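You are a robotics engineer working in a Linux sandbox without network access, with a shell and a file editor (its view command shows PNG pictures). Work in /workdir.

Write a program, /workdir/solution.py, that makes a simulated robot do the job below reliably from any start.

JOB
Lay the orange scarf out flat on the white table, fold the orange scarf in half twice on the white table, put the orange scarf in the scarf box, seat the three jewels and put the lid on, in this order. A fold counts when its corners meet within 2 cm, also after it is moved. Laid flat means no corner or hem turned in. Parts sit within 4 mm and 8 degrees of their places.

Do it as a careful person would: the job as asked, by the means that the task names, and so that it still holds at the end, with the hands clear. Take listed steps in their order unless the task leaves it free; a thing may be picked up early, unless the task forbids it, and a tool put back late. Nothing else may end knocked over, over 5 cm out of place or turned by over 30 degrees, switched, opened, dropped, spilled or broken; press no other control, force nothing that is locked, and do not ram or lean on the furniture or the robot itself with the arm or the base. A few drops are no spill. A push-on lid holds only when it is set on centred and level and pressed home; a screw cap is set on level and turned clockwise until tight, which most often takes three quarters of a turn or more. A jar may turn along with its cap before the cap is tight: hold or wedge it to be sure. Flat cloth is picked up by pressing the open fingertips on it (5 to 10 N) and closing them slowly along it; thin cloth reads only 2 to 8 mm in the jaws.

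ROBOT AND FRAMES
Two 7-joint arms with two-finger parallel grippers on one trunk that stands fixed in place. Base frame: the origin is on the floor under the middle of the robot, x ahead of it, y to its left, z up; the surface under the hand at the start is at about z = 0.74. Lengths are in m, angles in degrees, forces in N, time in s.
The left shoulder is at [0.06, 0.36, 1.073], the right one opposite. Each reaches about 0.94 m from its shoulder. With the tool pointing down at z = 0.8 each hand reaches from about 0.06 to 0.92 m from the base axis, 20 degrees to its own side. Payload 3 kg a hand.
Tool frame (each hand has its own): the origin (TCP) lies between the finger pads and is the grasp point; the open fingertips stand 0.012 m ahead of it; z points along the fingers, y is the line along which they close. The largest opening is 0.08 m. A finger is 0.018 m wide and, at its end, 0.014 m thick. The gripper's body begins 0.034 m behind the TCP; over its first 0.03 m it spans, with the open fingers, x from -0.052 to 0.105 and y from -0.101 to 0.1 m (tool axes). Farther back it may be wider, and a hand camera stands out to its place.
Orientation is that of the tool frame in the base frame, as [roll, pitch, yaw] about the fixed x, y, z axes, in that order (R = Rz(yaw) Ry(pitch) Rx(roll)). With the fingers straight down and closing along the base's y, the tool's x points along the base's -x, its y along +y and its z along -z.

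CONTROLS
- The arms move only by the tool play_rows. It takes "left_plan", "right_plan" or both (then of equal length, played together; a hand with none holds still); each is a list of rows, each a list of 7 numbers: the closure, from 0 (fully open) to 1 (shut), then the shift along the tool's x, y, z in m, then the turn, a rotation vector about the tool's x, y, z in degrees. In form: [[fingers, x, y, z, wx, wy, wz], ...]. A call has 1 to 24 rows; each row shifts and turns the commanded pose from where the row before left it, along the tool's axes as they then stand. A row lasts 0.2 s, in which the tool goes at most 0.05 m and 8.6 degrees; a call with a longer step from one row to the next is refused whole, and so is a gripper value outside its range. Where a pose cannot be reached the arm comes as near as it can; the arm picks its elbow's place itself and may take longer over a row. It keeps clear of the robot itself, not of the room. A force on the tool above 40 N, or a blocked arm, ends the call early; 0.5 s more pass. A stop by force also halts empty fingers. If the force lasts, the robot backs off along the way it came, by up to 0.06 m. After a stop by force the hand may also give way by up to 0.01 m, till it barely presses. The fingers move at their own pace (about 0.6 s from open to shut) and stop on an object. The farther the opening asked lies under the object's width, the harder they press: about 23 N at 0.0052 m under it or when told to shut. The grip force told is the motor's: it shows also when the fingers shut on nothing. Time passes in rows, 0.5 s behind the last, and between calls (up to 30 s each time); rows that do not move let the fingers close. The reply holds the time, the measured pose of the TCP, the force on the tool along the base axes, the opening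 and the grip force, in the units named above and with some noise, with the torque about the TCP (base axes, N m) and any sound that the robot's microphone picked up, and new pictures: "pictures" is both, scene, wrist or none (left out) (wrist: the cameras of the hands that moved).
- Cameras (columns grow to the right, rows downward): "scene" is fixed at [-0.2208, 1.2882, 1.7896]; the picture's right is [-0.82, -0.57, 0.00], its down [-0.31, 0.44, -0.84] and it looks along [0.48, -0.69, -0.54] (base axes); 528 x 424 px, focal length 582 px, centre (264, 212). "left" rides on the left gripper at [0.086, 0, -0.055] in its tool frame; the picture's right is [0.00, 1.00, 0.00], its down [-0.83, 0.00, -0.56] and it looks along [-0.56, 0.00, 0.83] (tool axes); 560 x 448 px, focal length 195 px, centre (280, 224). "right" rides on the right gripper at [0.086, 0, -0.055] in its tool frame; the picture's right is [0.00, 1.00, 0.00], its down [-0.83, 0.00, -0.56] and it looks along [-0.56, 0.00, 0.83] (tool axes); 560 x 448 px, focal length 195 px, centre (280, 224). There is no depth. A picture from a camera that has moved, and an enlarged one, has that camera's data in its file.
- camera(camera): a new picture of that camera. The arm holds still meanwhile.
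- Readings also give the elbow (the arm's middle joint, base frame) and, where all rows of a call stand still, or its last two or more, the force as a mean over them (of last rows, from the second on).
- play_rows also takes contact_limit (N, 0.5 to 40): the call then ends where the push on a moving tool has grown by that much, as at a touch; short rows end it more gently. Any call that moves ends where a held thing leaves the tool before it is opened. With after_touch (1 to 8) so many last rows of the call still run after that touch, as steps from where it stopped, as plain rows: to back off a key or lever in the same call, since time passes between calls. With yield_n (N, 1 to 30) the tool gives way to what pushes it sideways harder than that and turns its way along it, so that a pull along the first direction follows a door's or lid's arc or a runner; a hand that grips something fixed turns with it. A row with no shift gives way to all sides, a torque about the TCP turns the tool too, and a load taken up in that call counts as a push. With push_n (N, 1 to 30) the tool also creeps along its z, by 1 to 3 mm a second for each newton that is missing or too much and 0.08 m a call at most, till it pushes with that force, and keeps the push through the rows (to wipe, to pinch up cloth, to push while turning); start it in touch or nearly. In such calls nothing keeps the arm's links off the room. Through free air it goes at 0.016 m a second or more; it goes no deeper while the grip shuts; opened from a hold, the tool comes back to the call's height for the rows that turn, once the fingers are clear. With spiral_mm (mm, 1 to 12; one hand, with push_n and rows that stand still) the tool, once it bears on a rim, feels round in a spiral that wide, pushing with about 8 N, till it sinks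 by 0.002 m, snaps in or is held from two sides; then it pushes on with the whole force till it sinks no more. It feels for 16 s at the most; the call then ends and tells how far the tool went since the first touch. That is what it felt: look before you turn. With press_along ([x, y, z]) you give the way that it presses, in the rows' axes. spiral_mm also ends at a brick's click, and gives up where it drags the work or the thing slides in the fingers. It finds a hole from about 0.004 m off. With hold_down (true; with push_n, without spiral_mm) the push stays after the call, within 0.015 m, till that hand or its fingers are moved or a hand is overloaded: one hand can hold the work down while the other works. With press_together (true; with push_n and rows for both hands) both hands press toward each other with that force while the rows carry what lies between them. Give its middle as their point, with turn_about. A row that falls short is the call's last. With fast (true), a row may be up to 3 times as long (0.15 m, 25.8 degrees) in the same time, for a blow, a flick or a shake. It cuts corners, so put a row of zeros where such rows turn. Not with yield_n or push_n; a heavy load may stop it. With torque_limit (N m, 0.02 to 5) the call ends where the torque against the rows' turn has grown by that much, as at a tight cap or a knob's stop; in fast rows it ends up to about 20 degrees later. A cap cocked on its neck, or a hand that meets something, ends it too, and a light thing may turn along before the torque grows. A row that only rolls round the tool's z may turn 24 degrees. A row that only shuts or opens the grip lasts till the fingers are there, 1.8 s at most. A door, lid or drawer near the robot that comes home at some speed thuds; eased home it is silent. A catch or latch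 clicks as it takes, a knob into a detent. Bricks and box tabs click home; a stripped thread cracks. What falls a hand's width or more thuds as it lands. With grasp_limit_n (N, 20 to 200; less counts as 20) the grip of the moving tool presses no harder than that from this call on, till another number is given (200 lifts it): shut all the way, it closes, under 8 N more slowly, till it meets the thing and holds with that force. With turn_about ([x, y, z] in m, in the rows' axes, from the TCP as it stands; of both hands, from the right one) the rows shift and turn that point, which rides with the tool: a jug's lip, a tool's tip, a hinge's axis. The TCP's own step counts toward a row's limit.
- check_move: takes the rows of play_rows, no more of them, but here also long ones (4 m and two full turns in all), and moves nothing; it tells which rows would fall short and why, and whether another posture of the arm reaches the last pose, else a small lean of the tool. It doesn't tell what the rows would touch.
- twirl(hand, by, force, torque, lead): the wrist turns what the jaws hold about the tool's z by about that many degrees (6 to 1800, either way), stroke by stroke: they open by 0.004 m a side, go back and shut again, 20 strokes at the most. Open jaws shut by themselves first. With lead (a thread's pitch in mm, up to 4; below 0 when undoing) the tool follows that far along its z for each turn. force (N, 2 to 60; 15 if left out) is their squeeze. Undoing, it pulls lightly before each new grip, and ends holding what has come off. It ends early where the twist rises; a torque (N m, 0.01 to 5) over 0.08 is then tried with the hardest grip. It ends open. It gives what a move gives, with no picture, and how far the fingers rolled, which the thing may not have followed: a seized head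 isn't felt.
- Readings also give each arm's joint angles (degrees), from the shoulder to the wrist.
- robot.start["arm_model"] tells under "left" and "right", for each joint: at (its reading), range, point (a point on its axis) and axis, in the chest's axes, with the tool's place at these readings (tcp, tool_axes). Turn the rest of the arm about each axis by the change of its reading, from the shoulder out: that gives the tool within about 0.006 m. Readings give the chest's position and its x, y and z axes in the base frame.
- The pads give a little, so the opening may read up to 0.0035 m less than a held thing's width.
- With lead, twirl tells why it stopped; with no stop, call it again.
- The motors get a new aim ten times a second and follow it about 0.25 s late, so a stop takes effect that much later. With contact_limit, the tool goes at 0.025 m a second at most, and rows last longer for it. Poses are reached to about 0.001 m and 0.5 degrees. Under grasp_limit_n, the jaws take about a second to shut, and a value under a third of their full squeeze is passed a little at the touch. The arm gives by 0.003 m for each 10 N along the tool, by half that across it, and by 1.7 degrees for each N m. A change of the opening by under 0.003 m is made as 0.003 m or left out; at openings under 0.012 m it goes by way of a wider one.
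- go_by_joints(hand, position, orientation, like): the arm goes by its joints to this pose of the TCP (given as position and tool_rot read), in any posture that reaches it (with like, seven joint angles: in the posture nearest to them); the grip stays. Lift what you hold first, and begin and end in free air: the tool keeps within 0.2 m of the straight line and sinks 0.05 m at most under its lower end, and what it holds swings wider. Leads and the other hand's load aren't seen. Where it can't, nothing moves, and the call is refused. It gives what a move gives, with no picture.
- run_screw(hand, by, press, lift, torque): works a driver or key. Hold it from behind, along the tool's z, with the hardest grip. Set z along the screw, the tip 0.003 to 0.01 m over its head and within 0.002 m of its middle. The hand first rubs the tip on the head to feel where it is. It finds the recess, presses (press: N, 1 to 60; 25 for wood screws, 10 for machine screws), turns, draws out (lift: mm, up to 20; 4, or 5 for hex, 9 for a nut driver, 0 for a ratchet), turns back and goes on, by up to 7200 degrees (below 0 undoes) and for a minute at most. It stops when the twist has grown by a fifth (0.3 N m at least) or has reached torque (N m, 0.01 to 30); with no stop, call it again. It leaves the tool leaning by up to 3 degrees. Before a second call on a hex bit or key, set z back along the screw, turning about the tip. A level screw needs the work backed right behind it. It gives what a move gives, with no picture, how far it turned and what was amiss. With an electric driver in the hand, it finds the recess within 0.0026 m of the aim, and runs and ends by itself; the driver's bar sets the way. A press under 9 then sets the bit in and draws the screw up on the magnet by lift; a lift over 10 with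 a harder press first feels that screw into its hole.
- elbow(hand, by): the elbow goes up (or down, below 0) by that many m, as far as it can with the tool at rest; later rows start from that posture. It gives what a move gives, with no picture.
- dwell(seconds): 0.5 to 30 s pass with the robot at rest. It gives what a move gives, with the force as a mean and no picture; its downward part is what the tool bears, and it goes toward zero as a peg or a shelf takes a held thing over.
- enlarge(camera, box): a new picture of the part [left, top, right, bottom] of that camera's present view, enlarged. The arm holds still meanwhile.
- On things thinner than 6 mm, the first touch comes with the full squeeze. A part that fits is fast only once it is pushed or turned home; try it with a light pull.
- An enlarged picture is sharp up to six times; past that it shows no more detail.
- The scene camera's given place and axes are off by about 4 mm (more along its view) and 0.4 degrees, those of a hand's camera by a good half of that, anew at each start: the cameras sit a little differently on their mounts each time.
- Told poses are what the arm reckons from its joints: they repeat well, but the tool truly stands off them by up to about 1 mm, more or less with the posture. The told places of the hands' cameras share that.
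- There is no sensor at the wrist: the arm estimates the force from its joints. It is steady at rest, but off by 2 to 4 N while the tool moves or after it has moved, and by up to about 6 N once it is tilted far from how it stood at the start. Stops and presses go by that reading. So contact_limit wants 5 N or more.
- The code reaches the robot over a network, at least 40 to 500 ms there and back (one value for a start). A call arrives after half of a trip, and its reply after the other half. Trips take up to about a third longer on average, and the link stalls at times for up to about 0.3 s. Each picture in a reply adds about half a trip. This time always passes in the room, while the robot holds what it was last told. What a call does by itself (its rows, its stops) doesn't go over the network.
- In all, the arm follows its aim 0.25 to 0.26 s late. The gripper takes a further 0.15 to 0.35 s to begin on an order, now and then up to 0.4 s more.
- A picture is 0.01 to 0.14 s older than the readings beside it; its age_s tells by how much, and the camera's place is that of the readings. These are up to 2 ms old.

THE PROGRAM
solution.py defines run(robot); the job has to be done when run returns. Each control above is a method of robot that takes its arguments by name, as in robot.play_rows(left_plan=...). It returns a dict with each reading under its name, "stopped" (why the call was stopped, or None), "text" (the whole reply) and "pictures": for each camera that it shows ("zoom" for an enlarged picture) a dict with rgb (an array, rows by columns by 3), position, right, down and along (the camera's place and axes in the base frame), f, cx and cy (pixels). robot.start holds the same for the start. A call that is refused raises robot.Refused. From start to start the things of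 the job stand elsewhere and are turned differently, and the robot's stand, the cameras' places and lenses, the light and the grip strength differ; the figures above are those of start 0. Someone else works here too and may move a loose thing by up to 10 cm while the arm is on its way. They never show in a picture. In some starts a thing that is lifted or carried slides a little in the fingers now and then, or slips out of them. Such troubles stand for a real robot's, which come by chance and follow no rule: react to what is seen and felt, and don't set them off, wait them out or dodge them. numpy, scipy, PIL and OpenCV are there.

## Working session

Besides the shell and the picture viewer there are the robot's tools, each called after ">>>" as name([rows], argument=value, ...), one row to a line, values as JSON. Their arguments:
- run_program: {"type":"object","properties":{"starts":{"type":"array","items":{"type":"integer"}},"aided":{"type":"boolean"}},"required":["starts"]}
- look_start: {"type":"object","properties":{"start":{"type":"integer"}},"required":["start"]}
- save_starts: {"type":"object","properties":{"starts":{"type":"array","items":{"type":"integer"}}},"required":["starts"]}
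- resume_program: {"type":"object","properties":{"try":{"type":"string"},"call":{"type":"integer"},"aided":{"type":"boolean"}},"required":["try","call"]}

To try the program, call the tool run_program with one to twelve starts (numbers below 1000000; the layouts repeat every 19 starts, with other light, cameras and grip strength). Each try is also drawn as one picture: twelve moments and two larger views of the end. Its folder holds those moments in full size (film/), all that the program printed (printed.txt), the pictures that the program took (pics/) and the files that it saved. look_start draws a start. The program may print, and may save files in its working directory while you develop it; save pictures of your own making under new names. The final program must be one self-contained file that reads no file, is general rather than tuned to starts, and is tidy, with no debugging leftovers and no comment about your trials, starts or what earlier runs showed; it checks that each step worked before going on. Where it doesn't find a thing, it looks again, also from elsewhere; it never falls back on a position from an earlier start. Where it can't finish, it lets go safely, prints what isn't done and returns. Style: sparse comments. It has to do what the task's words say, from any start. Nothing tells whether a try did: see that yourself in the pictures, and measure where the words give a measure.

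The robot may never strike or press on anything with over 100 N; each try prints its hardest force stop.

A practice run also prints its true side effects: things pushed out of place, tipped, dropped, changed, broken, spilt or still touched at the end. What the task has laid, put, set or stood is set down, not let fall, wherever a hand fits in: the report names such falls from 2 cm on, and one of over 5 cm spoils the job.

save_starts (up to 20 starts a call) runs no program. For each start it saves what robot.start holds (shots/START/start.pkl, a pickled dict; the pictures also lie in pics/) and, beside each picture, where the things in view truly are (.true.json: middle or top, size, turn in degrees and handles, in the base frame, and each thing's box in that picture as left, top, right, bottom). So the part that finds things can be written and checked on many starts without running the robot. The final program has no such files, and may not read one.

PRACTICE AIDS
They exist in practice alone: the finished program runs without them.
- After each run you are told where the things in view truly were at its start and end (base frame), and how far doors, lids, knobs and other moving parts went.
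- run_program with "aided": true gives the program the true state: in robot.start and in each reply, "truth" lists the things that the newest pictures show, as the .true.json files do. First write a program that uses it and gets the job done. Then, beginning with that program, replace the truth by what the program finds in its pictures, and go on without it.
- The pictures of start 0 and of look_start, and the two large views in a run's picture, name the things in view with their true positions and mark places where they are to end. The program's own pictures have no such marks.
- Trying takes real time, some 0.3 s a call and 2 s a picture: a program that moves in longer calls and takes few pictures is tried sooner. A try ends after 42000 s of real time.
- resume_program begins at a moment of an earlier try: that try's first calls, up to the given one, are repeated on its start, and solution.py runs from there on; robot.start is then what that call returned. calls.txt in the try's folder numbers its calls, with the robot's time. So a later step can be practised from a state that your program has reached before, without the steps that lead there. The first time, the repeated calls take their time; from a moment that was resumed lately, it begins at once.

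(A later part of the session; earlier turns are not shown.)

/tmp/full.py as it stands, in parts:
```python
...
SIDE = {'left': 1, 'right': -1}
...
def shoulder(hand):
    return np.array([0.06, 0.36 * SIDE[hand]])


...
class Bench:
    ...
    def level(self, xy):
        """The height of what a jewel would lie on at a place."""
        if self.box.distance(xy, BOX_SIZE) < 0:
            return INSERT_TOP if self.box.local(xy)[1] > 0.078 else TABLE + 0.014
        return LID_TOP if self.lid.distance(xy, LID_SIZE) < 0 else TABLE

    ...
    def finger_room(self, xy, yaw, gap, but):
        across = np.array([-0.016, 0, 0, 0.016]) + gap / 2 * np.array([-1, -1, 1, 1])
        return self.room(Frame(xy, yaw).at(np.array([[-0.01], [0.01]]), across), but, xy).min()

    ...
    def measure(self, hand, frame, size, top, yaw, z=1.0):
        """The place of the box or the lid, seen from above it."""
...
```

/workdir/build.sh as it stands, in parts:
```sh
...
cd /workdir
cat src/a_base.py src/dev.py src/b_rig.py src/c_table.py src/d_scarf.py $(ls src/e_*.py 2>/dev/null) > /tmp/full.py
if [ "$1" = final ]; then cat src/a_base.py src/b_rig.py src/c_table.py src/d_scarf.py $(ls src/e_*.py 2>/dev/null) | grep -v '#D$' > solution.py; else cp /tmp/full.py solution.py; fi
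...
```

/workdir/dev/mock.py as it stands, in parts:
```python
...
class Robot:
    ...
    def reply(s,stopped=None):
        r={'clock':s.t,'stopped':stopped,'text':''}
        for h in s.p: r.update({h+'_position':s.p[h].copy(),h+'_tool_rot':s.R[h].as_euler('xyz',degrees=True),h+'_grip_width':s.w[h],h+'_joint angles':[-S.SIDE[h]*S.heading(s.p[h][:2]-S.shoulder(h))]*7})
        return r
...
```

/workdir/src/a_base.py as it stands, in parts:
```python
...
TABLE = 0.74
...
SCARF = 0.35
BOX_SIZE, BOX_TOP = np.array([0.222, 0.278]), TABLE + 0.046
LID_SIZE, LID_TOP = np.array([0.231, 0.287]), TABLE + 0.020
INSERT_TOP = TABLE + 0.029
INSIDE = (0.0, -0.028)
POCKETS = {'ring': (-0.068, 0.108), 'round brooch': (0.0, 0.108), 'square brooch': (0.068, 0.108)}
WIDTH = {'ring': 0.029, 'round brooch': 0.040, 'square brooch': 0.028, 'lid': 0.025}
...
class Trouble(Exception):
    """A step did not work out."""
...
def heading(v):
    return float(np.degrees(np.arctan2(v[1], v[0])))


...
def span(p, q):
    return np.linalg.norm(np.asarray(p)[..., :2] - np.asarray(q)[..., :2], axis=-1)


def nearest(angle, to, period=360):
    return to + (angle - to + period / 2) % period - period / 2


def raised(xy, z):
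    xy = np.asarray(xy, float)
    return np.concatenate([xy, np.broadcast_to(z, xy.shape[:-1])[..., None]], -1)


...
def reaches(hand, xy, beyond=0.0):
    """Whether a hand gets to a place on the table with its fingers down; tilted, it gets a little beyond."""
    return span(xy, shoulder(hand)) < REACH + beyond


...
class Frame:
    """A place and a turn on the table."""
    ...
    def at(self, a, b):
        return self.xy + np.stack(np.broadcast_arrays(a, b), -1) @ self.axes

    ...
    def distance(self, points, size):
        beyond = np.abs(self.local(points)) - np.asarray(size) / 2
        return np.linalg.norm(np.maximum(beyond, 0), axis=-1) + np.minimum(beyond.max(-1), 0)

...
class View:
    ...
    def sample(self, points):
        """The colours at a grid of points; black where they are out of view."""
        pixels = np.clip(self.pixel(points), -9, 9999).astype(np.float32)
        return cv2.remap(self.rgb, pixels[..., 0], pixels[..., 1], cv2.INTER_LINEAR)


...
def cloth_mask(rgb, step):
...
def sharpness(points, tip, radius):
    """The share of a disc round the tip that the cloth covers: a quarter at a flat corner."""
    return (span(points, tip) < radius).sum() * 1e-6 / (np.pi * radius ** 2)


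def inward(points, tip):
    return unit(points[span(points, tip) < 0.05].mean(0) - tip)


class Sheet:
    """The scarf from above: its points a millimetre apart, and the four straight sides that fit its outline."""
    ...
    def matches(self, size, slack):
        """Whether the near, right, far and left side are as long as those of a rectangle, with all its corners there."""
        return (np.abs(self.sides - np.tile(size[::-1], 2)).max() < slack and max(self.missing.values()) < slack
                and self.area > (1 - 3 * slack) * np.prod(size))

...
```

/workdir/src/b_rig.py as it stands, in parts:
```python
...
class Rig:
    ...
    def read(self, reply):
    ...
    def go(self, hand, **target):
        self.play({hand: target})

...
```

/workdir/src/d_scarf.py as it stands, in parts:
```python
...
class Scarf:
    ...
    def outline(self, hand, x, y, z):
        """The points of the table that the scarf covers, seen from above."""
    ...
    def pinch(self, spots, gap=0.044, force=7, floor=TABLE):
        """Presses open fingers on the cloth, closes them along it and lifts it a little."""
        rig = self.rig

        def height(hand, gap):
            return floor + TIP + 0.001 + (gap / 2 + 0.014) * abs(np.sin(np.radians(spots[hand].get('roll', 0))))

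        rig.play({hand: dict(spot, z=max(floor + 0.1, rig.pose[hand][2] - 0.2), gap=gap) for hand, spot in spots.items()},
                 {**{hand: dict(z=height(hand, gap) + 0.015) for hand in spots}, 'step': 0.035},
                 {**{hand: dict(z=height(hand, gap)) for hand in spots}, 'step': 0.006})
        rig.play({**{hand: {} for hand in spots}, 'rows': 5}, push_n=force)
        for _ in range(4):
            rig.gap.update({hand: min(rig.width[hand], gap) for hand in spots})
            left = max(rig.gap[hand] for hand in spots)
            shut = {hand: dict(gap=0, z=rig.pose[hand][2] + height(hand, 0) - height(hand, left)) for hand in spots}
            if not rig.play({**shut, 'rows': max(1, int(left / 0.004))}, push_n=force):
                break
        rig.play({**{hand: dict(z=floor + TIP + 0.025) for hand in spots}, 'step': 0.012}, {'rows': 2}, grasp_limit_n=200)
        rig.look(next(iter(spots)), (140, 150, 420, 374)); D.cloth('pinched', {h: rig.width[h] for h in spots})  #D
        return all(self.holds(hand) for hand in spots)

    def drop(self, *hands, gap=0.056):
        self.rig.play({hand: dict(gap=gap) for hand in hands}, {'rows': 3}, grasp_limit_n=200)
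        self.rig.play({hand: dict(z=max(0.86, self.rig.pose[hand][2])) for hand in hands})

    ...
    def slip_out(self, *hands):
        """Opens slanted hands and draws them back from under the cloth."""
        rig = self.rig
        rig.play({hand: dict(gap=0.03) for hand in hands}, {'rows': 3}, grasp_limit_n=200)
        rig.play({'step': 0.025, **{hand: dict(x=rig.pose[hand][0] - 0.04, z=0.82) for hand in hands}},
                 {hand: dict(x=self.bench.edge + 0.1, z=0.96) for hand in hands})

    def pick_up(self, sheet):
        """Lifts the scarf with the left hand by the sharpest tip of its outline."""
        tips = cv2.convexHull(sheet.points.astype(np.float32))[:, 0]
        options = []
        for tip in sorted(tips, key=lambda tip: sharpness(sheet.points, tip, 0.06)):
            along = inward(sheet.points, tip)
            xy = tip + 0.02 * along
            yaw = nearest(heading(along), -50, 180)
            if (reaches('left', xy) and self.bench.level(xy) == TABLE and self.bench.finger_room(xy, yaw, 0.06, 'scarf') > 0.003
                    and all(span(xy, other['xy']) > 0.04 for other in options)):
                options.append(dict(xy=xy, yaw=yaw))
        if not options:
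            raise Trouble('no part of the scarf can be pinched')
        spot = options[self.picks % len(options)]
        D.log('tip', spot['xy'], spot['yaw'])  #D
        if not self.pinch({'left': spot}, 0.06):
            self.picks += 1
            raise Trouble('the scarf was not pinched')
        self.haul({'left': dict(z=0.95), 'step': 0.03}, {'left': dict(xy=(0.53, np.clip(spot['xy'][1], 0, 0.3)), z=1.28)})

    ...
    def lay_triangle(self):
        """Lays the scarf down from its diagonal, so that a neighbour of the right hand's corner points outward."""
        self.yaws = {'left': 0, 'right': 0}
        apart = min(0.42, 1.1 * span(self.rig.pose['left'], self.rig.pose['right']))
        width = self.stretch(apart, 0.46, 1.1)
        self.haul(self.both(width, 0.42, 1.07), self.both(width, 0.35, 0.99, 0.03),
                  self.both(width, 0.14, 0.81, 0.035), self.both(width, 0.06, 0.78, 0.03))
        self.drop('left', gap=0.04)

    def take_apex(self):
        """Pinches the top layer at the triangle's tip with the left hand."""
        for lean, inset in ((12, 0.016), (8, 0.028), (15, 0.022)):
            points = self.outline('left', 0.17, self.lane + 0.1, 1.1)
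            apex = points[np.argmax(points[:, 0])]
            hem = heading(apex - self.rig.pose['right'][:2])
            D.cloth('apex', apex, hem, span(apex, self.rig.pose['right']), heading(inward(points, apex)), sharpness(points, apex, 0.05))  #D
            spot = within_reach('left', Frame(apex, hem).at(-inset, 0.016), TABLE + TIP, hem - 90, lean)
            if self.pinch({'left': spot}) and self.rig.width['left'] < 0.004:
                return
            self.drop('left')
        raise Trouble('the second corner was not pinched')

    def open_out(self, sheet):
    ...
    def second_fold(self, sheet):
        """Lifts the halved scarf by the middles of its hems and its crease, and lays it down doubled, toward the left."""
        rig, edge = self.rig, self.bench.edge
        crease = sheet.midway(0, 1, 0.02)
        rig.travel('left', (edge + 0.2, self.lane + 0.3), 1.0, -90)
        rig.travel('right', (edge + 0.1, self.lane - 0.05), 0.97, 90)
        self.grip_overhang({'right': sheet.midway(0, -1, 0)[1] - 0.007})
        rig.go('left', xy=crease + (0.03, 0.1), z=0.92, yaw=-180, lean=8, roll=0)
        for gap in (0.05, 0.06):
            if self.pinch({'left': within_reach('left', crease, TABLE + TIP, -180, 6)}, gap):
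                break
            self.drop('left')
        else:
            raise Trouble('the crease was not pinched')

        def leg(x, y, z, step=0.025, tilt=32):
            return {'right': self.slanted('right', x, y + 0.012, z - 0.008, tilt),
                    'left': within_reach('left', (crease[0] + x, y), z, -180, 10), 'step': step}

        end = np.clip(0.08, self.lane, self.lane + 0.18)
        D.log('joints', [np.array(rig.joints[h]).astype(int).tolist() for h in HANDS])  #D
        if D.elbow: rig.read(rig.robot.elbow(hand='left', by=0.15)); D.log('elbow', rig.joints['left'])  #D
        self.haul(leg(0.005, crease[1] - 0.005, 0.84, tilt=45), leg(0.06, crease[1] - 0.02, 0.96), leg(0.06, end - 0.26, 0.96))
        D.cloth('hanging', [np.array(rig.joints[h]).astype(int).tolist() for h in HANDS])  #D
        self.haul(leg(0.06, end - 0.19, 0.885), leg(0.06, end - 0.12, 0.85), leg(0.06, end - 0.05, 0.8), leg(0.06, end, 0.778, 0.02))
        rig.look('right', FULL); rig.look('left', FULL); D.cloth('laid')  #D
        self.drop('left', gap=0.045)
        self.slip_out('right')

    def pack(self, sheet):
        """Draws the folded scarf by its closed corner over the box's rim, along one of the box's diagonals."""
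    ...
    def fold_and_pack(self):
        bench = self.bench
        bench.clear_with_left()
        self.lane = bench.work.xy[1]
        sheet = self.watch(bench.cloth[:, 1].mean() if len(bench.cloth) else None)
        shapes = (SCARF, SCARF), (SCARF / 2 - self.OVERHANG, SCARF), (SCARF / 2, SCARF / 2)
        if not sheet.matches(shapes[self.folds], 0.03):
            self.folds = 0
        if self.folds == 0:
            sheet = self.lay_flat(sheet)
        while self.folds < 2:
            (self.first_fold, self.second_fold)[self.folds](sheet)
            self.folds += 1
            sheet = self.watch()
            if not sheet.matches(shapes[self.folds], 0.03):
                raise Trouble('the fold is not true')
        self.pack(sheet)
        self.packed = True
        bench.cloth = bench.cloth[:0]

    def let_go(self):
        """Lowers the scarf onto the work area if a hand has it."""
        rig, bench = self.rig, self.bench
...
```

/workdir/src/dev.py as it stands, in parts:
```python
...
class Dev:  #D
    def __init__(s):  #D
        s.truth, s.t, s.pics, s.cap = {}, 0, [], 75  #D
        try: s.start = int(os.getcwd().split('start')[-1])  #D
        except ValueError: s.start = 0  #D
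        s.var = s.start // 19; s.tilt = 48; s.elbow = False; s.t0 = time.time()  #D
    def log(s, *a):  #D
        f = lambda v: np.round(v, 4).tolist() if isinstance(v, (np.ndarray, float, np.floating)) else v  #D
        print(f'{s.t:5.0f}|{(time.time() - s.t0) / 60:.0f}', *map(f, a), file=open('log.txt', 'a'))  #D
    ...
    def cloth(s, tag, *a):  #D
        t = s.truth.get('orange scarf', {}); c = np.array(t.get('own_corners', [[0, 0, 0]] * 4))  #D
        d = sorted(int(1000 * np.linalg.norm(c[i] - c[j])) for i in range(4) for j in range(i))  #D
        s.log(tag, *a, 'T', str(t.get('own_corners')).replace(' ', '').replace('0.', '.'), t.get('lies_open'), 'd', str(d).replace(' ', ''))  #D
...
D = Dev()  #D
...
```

```bash
cd /workdir; mv src/e_probe.py exp/e_probe.py; python3 - <<'E'
import re
p='src/d_scarf.py'; s=open(p).read()
s=s.replace("""        rig = self.rig
        tilt = D.tilt
        splay =""","""        rig, tilt = self.rig, 55
        splay =""")
s=s.replace("""        if D.elbow: rig.read(rig.robot.elbow(hand='left', by=0.15)); D.log('elbow', rig.joints['left'])  #D
""","")
s=s.replace("""        self.drop('left', gap=0.045)
        self.slip_out('right')
""","""        self.drop('left', gap=0.045)
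        rig.go('left', xy=(edge + 0.2, end + 0.25), z=1.0, yaw=-110, lean=0, roll=0)
        self.slip_out('right')
""")
s=s.replace('''        """Lifts the scarf with the left hand by the sharpest tip of its outline."""
        tips = cv2.convexHull(sheet.points.astype(np.float32))[:, 0]
        options = []
        for tip in sorted(tips, key=lambda tip: sharpness(sheet.points, tip, 0.06)):
            along = inward(sheet.points, tip)
            xy = tip + 0.02 * along
            yaw = nearest(heading(along), -50, 180)
            if (reaches('left', xy) and self.bench.level(xy) == TABLE and self.bench.finger_room(xy, yaw, 0.06, 'scarf') > 0.003
                    and all(span(xy, other['xy']) > 0.04 for other in options)):
                options.append(dict(xy=xy, yaw=yaw))
        if not options:
            raise Trouble('no part of the scarf can be pinched')
        spot = options[self.picks % len(options)]
        D.log('tip', spot['xy'], spot['yaw'])  #D
        if not self.pinch({'left': spot}, 0.06):
''','''        """Lifts the scarf with the left hand by the sharpest tip of its outline, or else anywhere."""
        bench, points = self.bench, sheet.points
        tips = sorted(cv2.convexHull(points.astype(np.float32))[:, 0], key=lambda tip: sharpness(points, tip, 0.06))
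        places = [(tip + 0.02 * inward(points, tip), nearest(heading(inward(points, tip)), -50, 180)) for tip in tips]
        places += [(xy, -50) for xy in sorted(points[::97], key=lambda xy: span(xy, points.mean(0)))]
        options = []
        for xy, yaw in places:
            if (len(options) < 4 and reaches('left', xy) and bench.level(xy) < LID_TOP and bench.finger_room(xy, yaw, 0.06, 'scarf') > 0.003
                    and all(span(xy, other['xy']) > 0.04 for other in options)):
                options.append(dict(xy=xy, yaw=yaw))
        if not options:
            raise Trouble('no part of the scarf can be pinched')
        spot = options[self.picks % len(options)]
        D.log('tip', spot['xy'], spot['yaw'])  #D
        if not self.pinch({'left': spot}, 0.06, floor=min(bench.level(spot['xy']), BOX_FLOOR)):
''')
s=s.replace('''        self.drop('left', gap=0.04)
        box, view = self.bench.measure('left', box, BOX_SIZE, BOX_TOP, nearest(box.yaw, 0, 90))
        grid = box.grid((0.4, 0.45), 0.001)
        local = box.local(grid[cloth_mask(view.sample(raised(grid, TABLE + 0.012)), 0.001)])
        D.cloth('packed', len(local), local.min(0), local.max(0))  #D
''','''        self.drop('left', gap=0.04)

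    def lies_in_box(self):
        """Whether the scarf lies wholly within the walls of the box and is still a square."""
        bench = self.bench
        bench.box, view = bench.measure('left', bench.box, BOX_SIZE, BOX_TOP, nearest(bench.box.yaw, 0, 90))
        grid = bench.box.grid((0.4, 0.45), 0.001)
        points = grid[cloth_mask(view.sample(raised(grid, BOX_FLOOR + 0.008)), 0.001)]
        if len(points) < 3000:
            return False
        outside = Frame(bench.box.at(*INSIDE), bench.box.yaw).distance(points, INSIDE_SIZE) > 0.016
        sheet = Sheet(points)
        D.cloth('packed', len(points), outside.sum(), bench.box.local(points).min(0), bench.box.local(points).max(0), (sheet.sides * 1000).astype(int), (np.array(list(sheet.missing.values())) * 1000).astype(int))  #D
        return outside.sum() < 60 and sheet.matches((SCARF / 2, SCARF / 2), 0.04)
''')
s=s.replace('''        self.pack(sheet)
        self.packed = True
''','''        self.pack(sheet)
        if not self.lies_in_box():
            self.folds = 0
            raise Trouble('the scarf does not lie well in the box')
        self.packed = True
''')
open(p,'w').write(s)
p='src/a_base.py'; s=open(p).read()
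s=s.replace("INSIDE = (0.0, -0.028)\n","INSIDE, INSIDE_SIZE, BOX_FLOOR = (0.0, -0.028), (0.212, 0.212), TABLE + 0.004\n")
open(p,'w').write(s)
p='src/dev.py'; s=open(p).read()
s=s.replace("{}, 0, [], 75","{}, 0, [], 125").replace(" s.tilt = 48; s.elbow = False;","")
open(p,'w').write(s)
E
cat build.sh; cat dev/mock.py | head -120
```

```text
#!/bin/bash
cd /workdir
cat src/a_base.py src/dev.py src/b_rig.py src/c_table.py src/d_scarf.py $(ls src/e_*.py 2>/dev/null) > /tmp/full.py
if [ "$1" = final ]; then cat src/a_base.py src/b_rig.py src/c_table.py src/d_scarf.py $(ls src/e_*.py 2>/dev/null) | grep -v '#D$' > solution.py; else cp /tmp/full.py solution.py; fi
python3 -m py_compile solution.py && wc -l solution.py
"""Kinematic dry run: catches Python errors, refused rows and poses out of reach."""
import sys, json, glob, numpy as np
sys.path.insert(0,'/workdir')
import solution as S
from scipy.spatial.transform import Rotation as R
class Robot:
    class Refused(Exception): pass
    def __init__(s):
        s.p={'left':np.array([.53,.3,1.03]),'right':np.array([.59,-.27,1.05])}; s.R={h:R.from_euler('xyz',[180,0,180],degrees=True) for h in s.p}
        s.w={h:.08 for h in s.p}; s.t=0; s.thing=.002; s.start=s.reply(); s.worst={}
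    def reply(s,stopped=None):
        r={'clock':s.t,'stopped':stopped,'text':''}
        for h in s.p: r.update({h+'_position':s.p[h].copy(),h+'_tool_rot':s.R[h].as_euler('xyz',degrees=True),h+'_grip_width':s.w[h],h+'_joint angles':[-S.SIDE[h]*S.heading(s.p[h][:2]-S.shoulder(h))]*7})
        return r
    def play_rows(s,**k):
        fr=[f for f in __import__('traceback').extract_stack() if 'solution' in f.filename]
        names=[f.name for f in fr if f.name not in('send','play','go','haul','run','<module>')]
        n=max(len(k.get(h+'_plan',[])) for h in s.p); assert 1<=n<=24
        for i in range(n):
            for h in s.p:
                if h+'_plan' not in k: continue
                row=np.array(k[h+'_plan'][i]); assert np.linalg.norm(row[1:4])<=.05 and np.linalg.norm(row[4:])<=8.6,(names,row)
                s.p[h]=s.p[h]+s.R[h].apply(row[1:4]); s.R[h]=s.R[h]*R.from_rotvec(row[4:],degrees=True)
                s.w[h]=max((1-row[0])*.08, s.thing if row[0]>.99 else 0)
                f=s.R[h].as_matrix()[:,2]; w=s.p[h]-.21*f-np.array([.06,.36*S.SIDE[h],1.073]); L=np.hypot(w@f,np.linalg.norm(np.cross(w,f))-.088)
                if L>.712: s.worst[names[-1]+h[0]]=round(max(L,s.worst.get(names[-1]+h[0],0)),3)
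            s.t+=.2
            if k.get('contact_limit') and names[-1]=='lower' and i==n-2: return s.reply('touch')
            if k.get('contact_limit') and names[-1]=='stretch' and i==n-4: return s.reply('touch')
        s.t+=1
        return s.reply()
for k in map(int,sys.argv[1:]):
    T={}
    for f in glob.glob(f'/workdir/shots/{k}/pics/*.true.json'):
        for x in json.load(open(f))['things']: T[x['name']]=x
    ro=Robot(); rig=S.Rig(ro); b=S.Bench(rig); sc=S.Scarf(rig,b); S.D.start=k; F=S.Frame
    c=T['white table']['top']; b.table=F(c); b.edge=c[0]-.264
    b.box=F(T['scarf box']['centre'],T['scarf box']['yaw']); b.lid=F(T['scarf box lid']['centre'],T['scarf box lid']['yaw'])
    b.jewels={n:np.array(T[m]['centre'][:2]) for n,m in (('ring','scarf ring'),('round brooch',)*2,('square brooch',)*2)}
    rig.look=lambda *a,**k:type('V',(),{'sample':lambda s,p:np.zeros(p.shape)+(200,130,50)})(); b.survey=lambda *a:None; S.table_border=lambda *a:0
    b.choose_work_area(); y=b.work.xy[1]; e=b.edge
    S.fit_cuboid=lambda v,f,*a:f
    def close(hand,name,xy): rig.travel(hand,xy,.87,0); ro.thing=S.WIDTH[name]; return F(xy,10)
    b.close_look=close
    tl=S.Bench.take_lid
    def take_lid(hand): ro.thing=.025; tl(b,hand)
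    b.take_lid=take_lid
    rect=lambda x,yy,sx,sy,a=0:F((x,yy),a).grid((sx,sy),.001).reshape(-1,2)
    tri=rect(e-.01,y,.35,.35,45); tri=tri[tri[:,0]>e+.0]
    near=rect(e+.21,y,.35,.35); near=near[(near-(e+.21,y))@(1,-1)<.25]
    seq=[rect(.63,y,.13,.27,10),rect(e+.22,y,.4,.1,40),tri,near,rect(e+.21,y,.35,.35),rect(e+.0785,y,.157,.35),None]
    def outline(hand,x,yy,z):
        rig.travel(hand,(e+x,yy),z,0,gap=.08); ro.thing=.002 if len(seq)>2 else .003
        p=seq.pop(0) if len(seq)>1 else rect(e+.14,sc.lane+.025,.175,.175)
        return p
    sc.outline=outline; sc.seen_corner=lambda h,g,d:np.array(g); sc.seen_near=lambda h,g,r=0:rect(*g,.06,.06)
    tc=S.Scarf.take_trailing_corner
    def trail(): ro.thing=.002; tc(sc)
    sc.take_trailing_corner=trail
    ph=S.Bench.press_home; b.press_home=lambda *a:ph(b,*a) or True
    try:
        sc.fold_and_pack(); t1=ro.t
        for n in S.POCKETS: b.seat(n)
        b.close_box(); print(k,'ok',round(e,3),round(y,3),round(t1),round(ro.t),ro.worst)
    except S.Trouble as t: print(k,'TROUBLE',t,[f.name for f in __import__('traceback').extract_tb(sys.exc_info()[2])],ro.worst)
```

```bash
cd /workdir; python3 - <<'E'
p='dev/mock.py'; s=open(p).read()
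s=s.replace("""    def play_rows(s,**k):""","""    def go_by_joints(s,hand,position,orientation,like):
        s.p[hand]=np.array(position); s.R[hand]=R.from_euler('xyz',orientation,degrees=True); return s.reply()
    def play_rows(s,**k):""")
s=s.replace("    try:\n        sc.fold","    lb=sc.lies_in_box; sc.lies_in_box=lambda:lb() or True\n    try:\n        sc.fold")
s=s.replace("[-S.SIDE[h]*S.heading(s.p[h][:2]-S.shoulder(h))]*7","[-S.SIDE[h]*S.heading(s.p[h][:2]-S.shoulder(h))]+[0]*6")
open(p,'w').write(s)
E
./build.sh; mkdir -p /tmp/w; cd /tmp/w; python3 /workdir/dev/mock.py 0 1 2 3 4 5 6 7 8 9 10 11 12 13 14 15 16 17 18 2>&1 | tail -22
```

```text
1388 solution.py
0 ok 0.421 -0.057 319 484 {}
1 ok 0.371 0.031 318 484 {}
2 ok 0.371 -0.016 294 489 {}
3 ok 0.371 0.0 319 462 {}
4 ok 0.371 -0.063 293 463 {}
5 ok 0.421 -0.03 323 493 {}
6 ok 0.371 0.021 316 456 {}
7 ok 0.421 -0.034 319 483 {}
8 ok 0.421 0.068 299 470 {}
9 ok 0.371 0.049 293 458 {}
10 ok 0.371 0.025 272 444 {}
11 ok 0.421 -0.061 319 481 {}
12 ok 0.371 -0.138 338 473 {}
13 ok 0.421 -0.006 295 467 {}
14 ok 0.421 -0.021 292 465 {}
15 ok 0.371 -0.012 320 480 {}
16 ok 0.421 -0.095 321 489 {}
17 ok 0.421 -0.119 317 489 {}
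18 ok 0.371 -0.078 316 461 {}
```

>>> run_program(starts=[69,70,71,72,73,74,75,76,77,78,79,80], aided=true)

```text
start 69: the program ran to its end; ended at 979 s after 446 calls; force stops 14, the hardest at 54 N; side effects: none; picture: runs/034_start69/film.png
truly, at the start (base frame, m): orange scarf middle [0.566, -0.1, 0.763], its own corners [[0.574, 0.025, 0.741], [0.652, -0.051, 0.741], [0.516, -0.135, 0.75], [0.568, -0.058, 0.793]], 20% lying open; white table top [0.635, -0.06, 0.74], turned 0.0 degrees; scarf box inside top [0.659, 0.209, 0.744], turned 11.0 degrees; scarf box middle [0.686, 0.214, 0.763], turned -79.0 degrees; scarf box lid middle [0.688, -0.461, 0.761], turned -30.0 degrees; scarf ring middle [0.459, -0.026, 0.752], turned 102.0 degrees; round brooch middle [0.44, -0.128, 0.749], turned 3.0 degrees; square brooch middle [0.425, -0.219, 0.749], turned -38.0 degrees; leaflet middle [1.007, -0.06, 0.923], turned -90.0 degrees
truly, at the end (base frame, m): orange scarf middle [0.665, 0.213, 0.752], its own corners [[0.604, 0.1, 0.751], [0.6, 0.128, 0.745], [0.579, 0.138, 0.753], [0.64, 0.109, 0.758]], 27% lying open; white table top [0.635, -0.06, 0.74], turned 0.0 degrees; scarf box inside top [0.674, 0.22, 0.744], turned 10.0 degrees; scarf box middle [0.702, 0.225, 0.763], turned -80.0 degrees; scarf box lid middle [0.688, -0.508, 0.761], turned 91.0 degrees; scarf ring middle [0.463, 0.407, 0.752], turned 98.0 degrees; round brooch middle [0.449, 0.317, 0.749], turned 3.0 degrees; square brooch middle [0.463, 0.227, 0.749], turned -39.0 degrees

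start 70: the program ran to its end; ended at 682 s after 299 calls; force stops 1, the hardest at 40 N; side effects: none; picture: runs/034_start70/film.png
truly, at the start (base frame, m): orange scarf middle [0.664, -0.002, 0.761], its own corners [[0.662, 0.105, 0.741], [0.753, 0.035, 0.741], [0.572, -0.147, 0.741], [0.681, 0.059, 0.8]], 21% lying open; white table top [0.685, 0.04, 0.74], turned 0.0 degrees; scarf box inside top [0.714, 0.354, 0.744], turned 110.0 degrees; scarf box middle [0.704, 0.38, 0.763], turned 20.0 degrees; scarf box lid middle [0.723, -0.319, 0.761], turned -142.0 degrees; scarf ring middle [0.47, -0.285, 0.752], turned 46.0 degrees; round brooch middle [0.471, 0.092, 0.749], turned 144.0 degrees; square brooch middle [0.495, -0.361, 0.749], turned -63.0 degrees
truly, at the end (base frame, m): orange scarf middle [0.7, 0.356, 0.75], its own corners [[0.667, 0.232, 0.745], [0.66, 0.246, 0.746], [0.633, 0.262, 0.752], [0.647, 0.259, 0.745]], 27% lying open; white table top [0.685, 0.04, 0.74], turned 0.0 degrees; scarf box inside top [0.714, 0.354, 0.744], turned 110.0 degrees; scarf box middle [0.704, 0.38, 0.763], turned 20.0 degrees; scarf box lid middle [0.704, 0.38, 0.789], turned -160.0 degrees; round brooch middle [0.668, 0.481, 0.77], turned 69.0 degrees

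start 71: the program ran to its end; ended at 761 s after 338 calls; force stops 0; side effects: none; picture: runs/034_start71/film.png
truly, at the start (base frame, m): orange scarf middle [0.616, 0.0, 0.763], its own corners [[0.624, 0.125, 0.741], [0.702, 0.049, 0.741], [0.566, -0.035, 0.75], [0.618, 0.042, 0.793]], 20% lying open; white table top [0.685, 0.04, 0.74], turned 0.0 degrees; scarf box inside top [0.653, 0.327, 0.744], turned 78.0 degrees; scarf box middle [0.658, 0.355, 0.763], turned -12.0 degrees; scarf box lid middle [0.684, -0.401, 0.761], turned 107.0 degrees; scarf ring middle [0.5, -0.076, 0.752], turned -1.0 degrees; round brooch middle [0.466, -0.394, 0.749], turned 135.0 degrees; square brooch middle [0.558, -0.163, 0.749], turned 65.0 degrees
truly, at the end (base frame, m): orange scarf middle [0.643, 0.322, 0.749], its own corners [[0.729, 0.235, 0.745], [0.731, 0.24, 0.748], [0.695, 0.218, 0.749], [0.702, 0.227, 0.745]], 27% lying open; white table top [0.685, 0.04, 0.74], turned 0.0 degrees; scarf box inside top [0.653, 0.331, 0.744], turned 78.0 degrees; scarf box middle [0.659, 0.358, 0.763], turned -12.0 degrees; scarf box lid middle [0.659, 0.358, 0.789], turned -13.0 degrees; scarf ring middle [0.617, 0.478, 0.768], turned 160.0 degrees; square brooch middle [0.75, 0.448, 0.77], turned 169.0 degrees

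start 72: the program ran to its end; ended at 782 s after 358 calls; force stops 0; side effects: none; picture: runs/034_start72/film.png
truly, at the start (base frame, m): orange scarf middle [0.566, 0.05, 0.763], its own corners [[0.574, 0.175, 0.741], [0.652, 0.099, 0.741], [0.516, 0.015, 0.75], [0.568, 0.092, 0.793]], 20% lying open; white table top [0.635, 0.09, 0.74], turned 0.0 degrees; scarf box inside top [0.652, 0.372, 0.744], turned -157.0 degrees; scarf box middle [0.626, 0.361, 0.763], turned 113.0 degrees; scarf box lid middle [0.661, -0.229, 0.761], turned 97.0 degrees; scarf ring middle [0.412, -0.158, 0.752], turned -131.0 degrees; round brooch middle [0.507, -0.418, 0.749], turned -106.0 degrees; square brooch middle [0.44, -0.063, 0.749], turned -128.0 degrees
truly, at the end (base frame, m): orange scarf middle [0.67, 0.369, 0.751], its own corners [[0.627, 0.257, 0.745], [0.646, 0.271, 0.753], [0.663, 0.261, 0.767], [0.661, 0.277, 0.765]], 24% lying open; white table top [0.635, 0.09, 0.74], turned 0.0 degrees; scarf box inside top [0.652, 0.372, 0.744], turned -157.0 degrees; scarf box middle [0.626, 0.361, 0.763], turned 113.0 degrees; scarf box lid middle [0.627, 0.362, 0.789], turned -67.0 degrees

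start 73: the program ran to its end; ended at 849 s after 371 calls; force stops 1, the hardest at 40 N; side effects: gift scarf is still touched; picture: runs/034_start73/film.png
truly, at the start (base frame, m): orange scarf middle [0.634, -0.006, 0.761], its own corners [[0.633, 0.096, 0.741], [0.718, 0.047, 0.741], [0.602, -0.068, 0.767], [0.615, 0.049, 0.759]], 21% lying open; white table top [0.685, -0.01, 0.74], turned 0.0 degrees; scarf box inside top [0.65, 0.323, 0.744], turned -58.0 degrees; scarf box middle [0.665, 0.299, 0.763], turned -148.0 degrees; scarf box lid middle [0.755, -0.36, 0.761], turned -44.0 degrees; scarf ring middle [0.529, -0.051, 0.752], turned -2.0 degrees; round brooch middle [0.509, -0.43, 0.749], turned -14.0 degrees; square brooch middle [0.46, -0.169, 0.749], turned -103.0 degrees
truly, at the end (base frame, m): orange scarf middle [0.652, -0.114, 0.752], its own corners [[0.5, -0.119, 0.741], [0.719, -0.218, 0.795], [0.714, -0.24, 0.796], [0.73, 0.046, 0.77]], 43% lying open; white table top [0.685, -0.01, 0.74], turned 0.0 degrees; scarf box inside top [0.651, 0.339, 0.744], turned -58.0 degrees; scarf box middle [0.666, 0.315, 0.763], turned -148.0 degrees; scarf box lid middle [0.754, -0.46, 0.761], turned 90.0 degrees; scarf ring middle [0.498, 0.453, 0.752], turned -2.0 degrees; round brooch middle [0.509, -0.43, 0.749], turned -14.0 degrees; square brooch middle [0.499, 0.544, 0.749], turned -104.0 degrees; leaflet middle [1.054, -0.033, 0.923], turned -90.0 degrees

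start 74: the program ran to its end; ended at 782 s after 346 calls; force stops 5, the hardest at 40 N; side effects: gift scarf is still touched; picture: runs/034_start74/film.png
truly, at the start (base frame, m): orange scarf middle [0.565, -0.026, 0.759], its own corners [[0.608, 0.077, 0.741], [0.654, -0.004, 0.741], [0.517, -0.048, 0.771], [0.578, 0.024, 0.774]], 20% lying open; white table top [0.685, -0.06, 0.74], turned 0.0 degrees; scarf box inside top [0.743, 0.292, 0.744], turned -71.0 degrees; scarf box middle [0.752, 0.266, 0.763], turned -161.0 degrees; scarf box lid middle [0.754, -0.402, 0.761], turned 89.0 degrees; scarf ring middle [0.487, -0.216, 0.752], turned 30.0 degrees; round brooch middle [0.511, -0.282, 0.749], turned -122.0 degrees; square brooch middle [0.496, -0.482, 0.749], turned 162.0 degrees
truly, at the end (base frame, m): orange scarf middle [0.502, -0.172, 0.745], its own corners [[0.542, -0.025, 0.745], [0.641, -0.152, 0.741], [0.482, -0.35, 0.79], [0.629, -0.152, 0.741]], 40% lying open; white table top [0.685, -0.06, 0.74], turned 0.0 degrees; scarf box inside top [0.743, 0.292, 0.744], turned -71.0 degrees; scarf box middle [0.752, 0.266, 0.763], turned -161.0 degrees; scarf box lid middle [0.753, -0.484, 0.761], turned 90.0 degrees; scarf ring middle [0.513, 0.281, 0.752], turned 31.0 degrees; square brooch middle [0.496, -0.482, 0.749], turned 162.0 degrees; leaflet middle [1.057, -0.06, 0.923], turned -90.0 degrees

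start 75: the program ran to its end; ended at 1029 s after 366 calls; force stops 2, the hardest at 40 N; side effects: none; picture: runs/034_start75/film.png
truly, at the start (base frame, m): orange scarf middle [0.611, -0.062, 0.764], its own corners [[0.577, 0.056, 0.741], [0.673, 0.013, 0.741], [0.588, -0.11, 0.766], [0.572, -0.019, 0.774]], 18% lying open; white table top [0.635, -0.01, 0.74], turned 0.0 degrees; scarf box inside top [0.576, 0.335, 0.744], turned -112.0 degrees; scarf box middle [0.566, 0.309, 0.763], turned 158.0 degrees; scarf box lid middle [0.647, -0.459, 0.761], turned -71.0 degrees; scarf ring middle [0.466, -0.08, 0.752], turned 25.0 degrees; round brooch middle [0.532, -0.261, 0.749], turned 111.0 degrees; square brooch middle [0.449, -0.241, 0.749], turned -67.0 degrees
truly, at the end (base frame, m): orange scarf middle [0.535, -0.083, 0.742], its own corners [[0.418, 0.098, 0.741], [0.708, 0.075, 0.75], [0.699, -0.268, 0.744], [0.397, -0.214, 0.741]], 90% lying open; white table top [0.635, -0.01, 0.74], turned 0.0 degrees; scarf box inside top [0.576, 0.335, 0.744], turned -112.0 degrees; scarf box middle [0.566, 0.309, 0.763], turned 158.0 degrees; scarf box lid middle [0.647, -0.459, 0.761], turned -71.0 degrees; scarf ring middle [0.445, 0.498, 0.752], turned 25.0 degrees; round brooch middle [0.506, 0.557, 0.749], turned 111.0 degrees; square brooch middle [0.595, 0.527, 0.749], turned -67.0 degrees

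start 76: the program ran to its end; ended at 776 s after 359 calls; force stops 0; side effects: none; picture: runs/034_start76/film.png
truly, at the start (base frame, m): orange scarf middle [0.652, 0.003, 0.756], its own corners [[0.654, 0.109, 0.741], [0.726, 0.046, 0.741], [0.629, -0.033, 0.773], [0.673, 0.074, 0.767]], 25% lying open; white table top [0.685, 0.04, 0.74], turned 0.0 degrees; scarf box inside top [0.602, 0.358, 0.744], turned -65.0 degrees; scarf box middle [0.614, 0.333, 0.763], turned -155.0 degrees; scarf box lid middle [0.762, -0.361, 0.761], turned 109.0 degrees; scarf ring middle [0.499, -0.017, 0.752], turned -67.0 degrees; round brooch middle [0.484, -0.106, 0.749], turned -86.0 degrees; square brooch middle [0.507, -0.329, 0.749], turned 110.0 degrees
truly, at the end (base frame, m): orange scarf middle [0.584, 0.358, 0.749], its own corners [[0.546, 0.236, 0.753], [0.555, 0.239, 0.762], [0.52, 0.274, 0.761], [0.529, 0.263, 0.745]], 28% lying open; white table top [0.685, 0.04, 0.74], turned 0.0 degrees; scarf box inside top [0.6, 0.357, 0.744], turned -65.0 degrees; scarf box middle [0.612, 0.331, 0.763], turned -155.0 degrees; scarf box lid middle [0.612, 0.331, 0.789], turned -155.0 degrees; scarf ring middle [0.72, 0.263, 0.768], turned -132.0 degrees; round brooch middle [0.656, 0.233, 0.77], turned -166.0 degrees

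start 77: the program ran to its end; ended at 898 s after 367 calls; force stops 3, the hardest at 40 N; side effects: gift scarf is still touched; picture: runs/034_start77/film.png
truly, at the start (base frame, m): orange scarf middle [0.543, 0.06, 0.764], its own corners [[0.542, 0.173, 0.741], [0.622, 0.086, 0.741], [0.506, 0.031, 0.765], [0.564, 0.115, 0.782]], 19% lying open; white table top [0.635, 0.09, 0.74], turned 0.0 degrees; scarf box inside top [0.688, 0.38, 0.744], turned -8.0 degrees; scarf box middle [0.716, 0.376, 0.763], turned -98.0 degrees; scarf box lid middle [0.68, -0.291, 0.761], turned -72.0 degrees; scarf ring middle [0.416, 0.143, 0.752], turned 15.0 degrees; round brooch middle [0.462, -0.359, 0.749], turned -123.0 degrees; square brooch middle [0.429, 0.007, 0.749], turned 51.0 degrees
truly, at the end (base frame, m): orange scarf middle [0.59, 0.039, 1.065], its own corners [[0.554, -0.018, 0.924], [0.549, -0.106, 1.004], [0.572, 0.175, 1.09], [0.546, 0.178, 1.089]], 22% lying open; white table top [0.635, 0.09, 0.74], turned 0.0 degrees; scarf box inside top [0.684, 0.381, 0.744], turned -7.0 degrees; scarf box middle [0.712, 0.377, 0.763], turned -97.0 degrees; scarf box lid middle [0.673, -0.336, 0.761], turned -90.0 degrees; scarf ring middle [0.448, 0.472, 0.752], turned 21.0 degrees; round brooch middle [0.462, -0.359, 0.749], turned -123.0 degrees; square brooch middle [0.449, 0.563, 0.749], turned 51.0 degrees

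start 78: the program ran to its end; ended at 1249 s after 646 calls; force stops 3, the hardest at 56 N; side effects: none; picture: runs/034_start78/film.png
truly, at the start (base frame, m): orange scarf middle [0.553, 0.088, 0.762], its own corners [[0.536, 0.191, 0.741], [0.618, 0.127, 0.741], [0.529, 0.06, 0.761], [0.563, 0.158, 0.783]], 20% lying open; white table top [0.635, 0.09, 0.74], turned 0.0 degrees; scarf box inside top [0.71, 0.357, 0.744], turned 139.0 degrees; scarf box middle [0.689, 0.376, 0.763], turned 49.0 degrees; scarf box lid middle [0.732, -0.268, 0.761], turned 92.0 degrees; scarf ring middle [0.54, -0.116, 0.752], turned -127.0 degrees; round brooch middle [0.49, -0.31, 0.749], turned -172.0 degrees; square brooch middle [0.463, -0.427, 0.749], turned 36.0 degrees
truly, at the end (base frame, m): orange scarf middle [0.71, 0.05, 0.751], its own corners [[0.762, -0.061, 0.754], [0.776, -0.036, 0.746], [0.806, -0.039, 0.745], [0.789, -0.026, 0.755]], 26% lying open; white table top [0.635, 0.09, 0.74], turned 0.0 degrees; scarf box inside top [0.722, 0.048, 0.744], turned 177.0 degrees; scarf box middle [0.694, 0.049, 0.763], turned 87.0 degrees; scarf box lid middle [0.596, 0.195, 0.788], turned -73.0 degrees; scarf ring middle [0.582, -0.013, 0.768], turned -154.0 degrees; round brooch middle [0.586, 0.055, 0.77], turned -137.0 degrees

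start 79: the program ran to its end; ended at 1217 s after 486 calls; force stops 3, the hardest at 40 N; side effects: none; picture: runs/034_start79/film.png
truly, at the start (base frame, m): orange scarf middle [0.571, 0.078, 0.762], its own corners [[0.575, 0.215, 0.741], [0.647, 0.096, 0.741], [0.532, 0.054, 0.784], [0.6, 0.14, 0.762]], 20% lying open; white table top [0.635, 0.04, 0.74], turned 0.0 degrees; scarf box inside top [0.702, 0.424, 0.744], turned -102.0 degrees; scarf box middle [0.696, 0.397, 0.763], turned 168.0 degrees; scarf box lid middle [0.733, -0.389, 0.761], turned 85.0 degrees; scarf ring middle [0.629, -0.106, 0.752], turned -32.0 degrees; round brooch middle [0.599, -0.174, 0.749], turned -112.0 degrees; square brooch middle [0.44, -0.221, 0.749], turned -44.0 degrees
truly, at the end (base frame, m): orange scarf middle [0.698, 0.417, 0.752], its own corners [[0.586, 0.39, 0.767], [0.621, 0.338, 0.745], [0.595, 0.353, 0.746], [0.605, 0.342, 0.746]], 27% lying open; white table top [0.635, 0.04, 0.74], turned 0.0 degrees; scarf box inside top [0.704, 0.425, 0.744], turned -103.0 degrees; scarf box middle [0.698, 0.397, 0.763], turned 167.0 degrees; scarf box lid middle [0.689, 0.079, 0.761], turned -92.0 degrees; scarf ring middle [0.742, 0.278, 0.768], turned -125.0 degrees; round brooch middle [0.675, 0.292, 0.77], turned 141.0 degrees; square brooch middle [0.609, 0.307, 0.77], turned 167.0 degrees

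start 80: the program ran to its end; ended at 885 s after 386 calls; force stops 4, the hardest at 47 N; side effects: gift scarf is still touched; picture: runs/034_start80/film.png
truly, at the start (base frame, m): orange scarf middle [0.623, -0.068, 0.763], its own corners [[0.599, 0.03, 0.741], [0.697, -0.021, 0.741], [0.637, -0.115, 0.763], [0.63, -0.011, 0.787]], 21% lying open; white table top [0.635, -0.06, 0.74], turned 0.0 degrees; scarf box inside top [0.694, 0.276, 0.744], turned 84.0 degrees; scarf box middle [0.697, 0.304, 0.763], turned -6.0 degrees; scarf box lid middle [0.673, -0.494, 0.761], turned -119.0 degrees; round brooch middle [0.414, -0.364, 0.749], turned -45.0 degrees; square brooch middle [0.525, -0.24, 0.749], turned -16.0 degrees
truly, at the end (base frame, m): orange scarf middle [0.527, -0.09, 0.745], its own corners [[0.373, -0.281, 0.744], [0.368, 0.066, 0.712], [0.682, 0.08, 0.772], [0.677, -0.199, 0.791]], 91% lying open; white table top [0.635, -0.06, 0.74], turned 0.0 degrees; scarf box inside top [0.694, 0.276, 0.744], turned 84.0 degrees; scarf box middle [0.697, 0.304, 0.763], turned -6.0 degrees; scarf box lid middle [0.673, -0.494, 0.761], turned -119.0 degrees; square brooch middle [0.448, 0.403, 0.749], turned -15.0 degrees; leaflet middle [1.007, -0.06, 0.923], turned -90.0 degrees
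```

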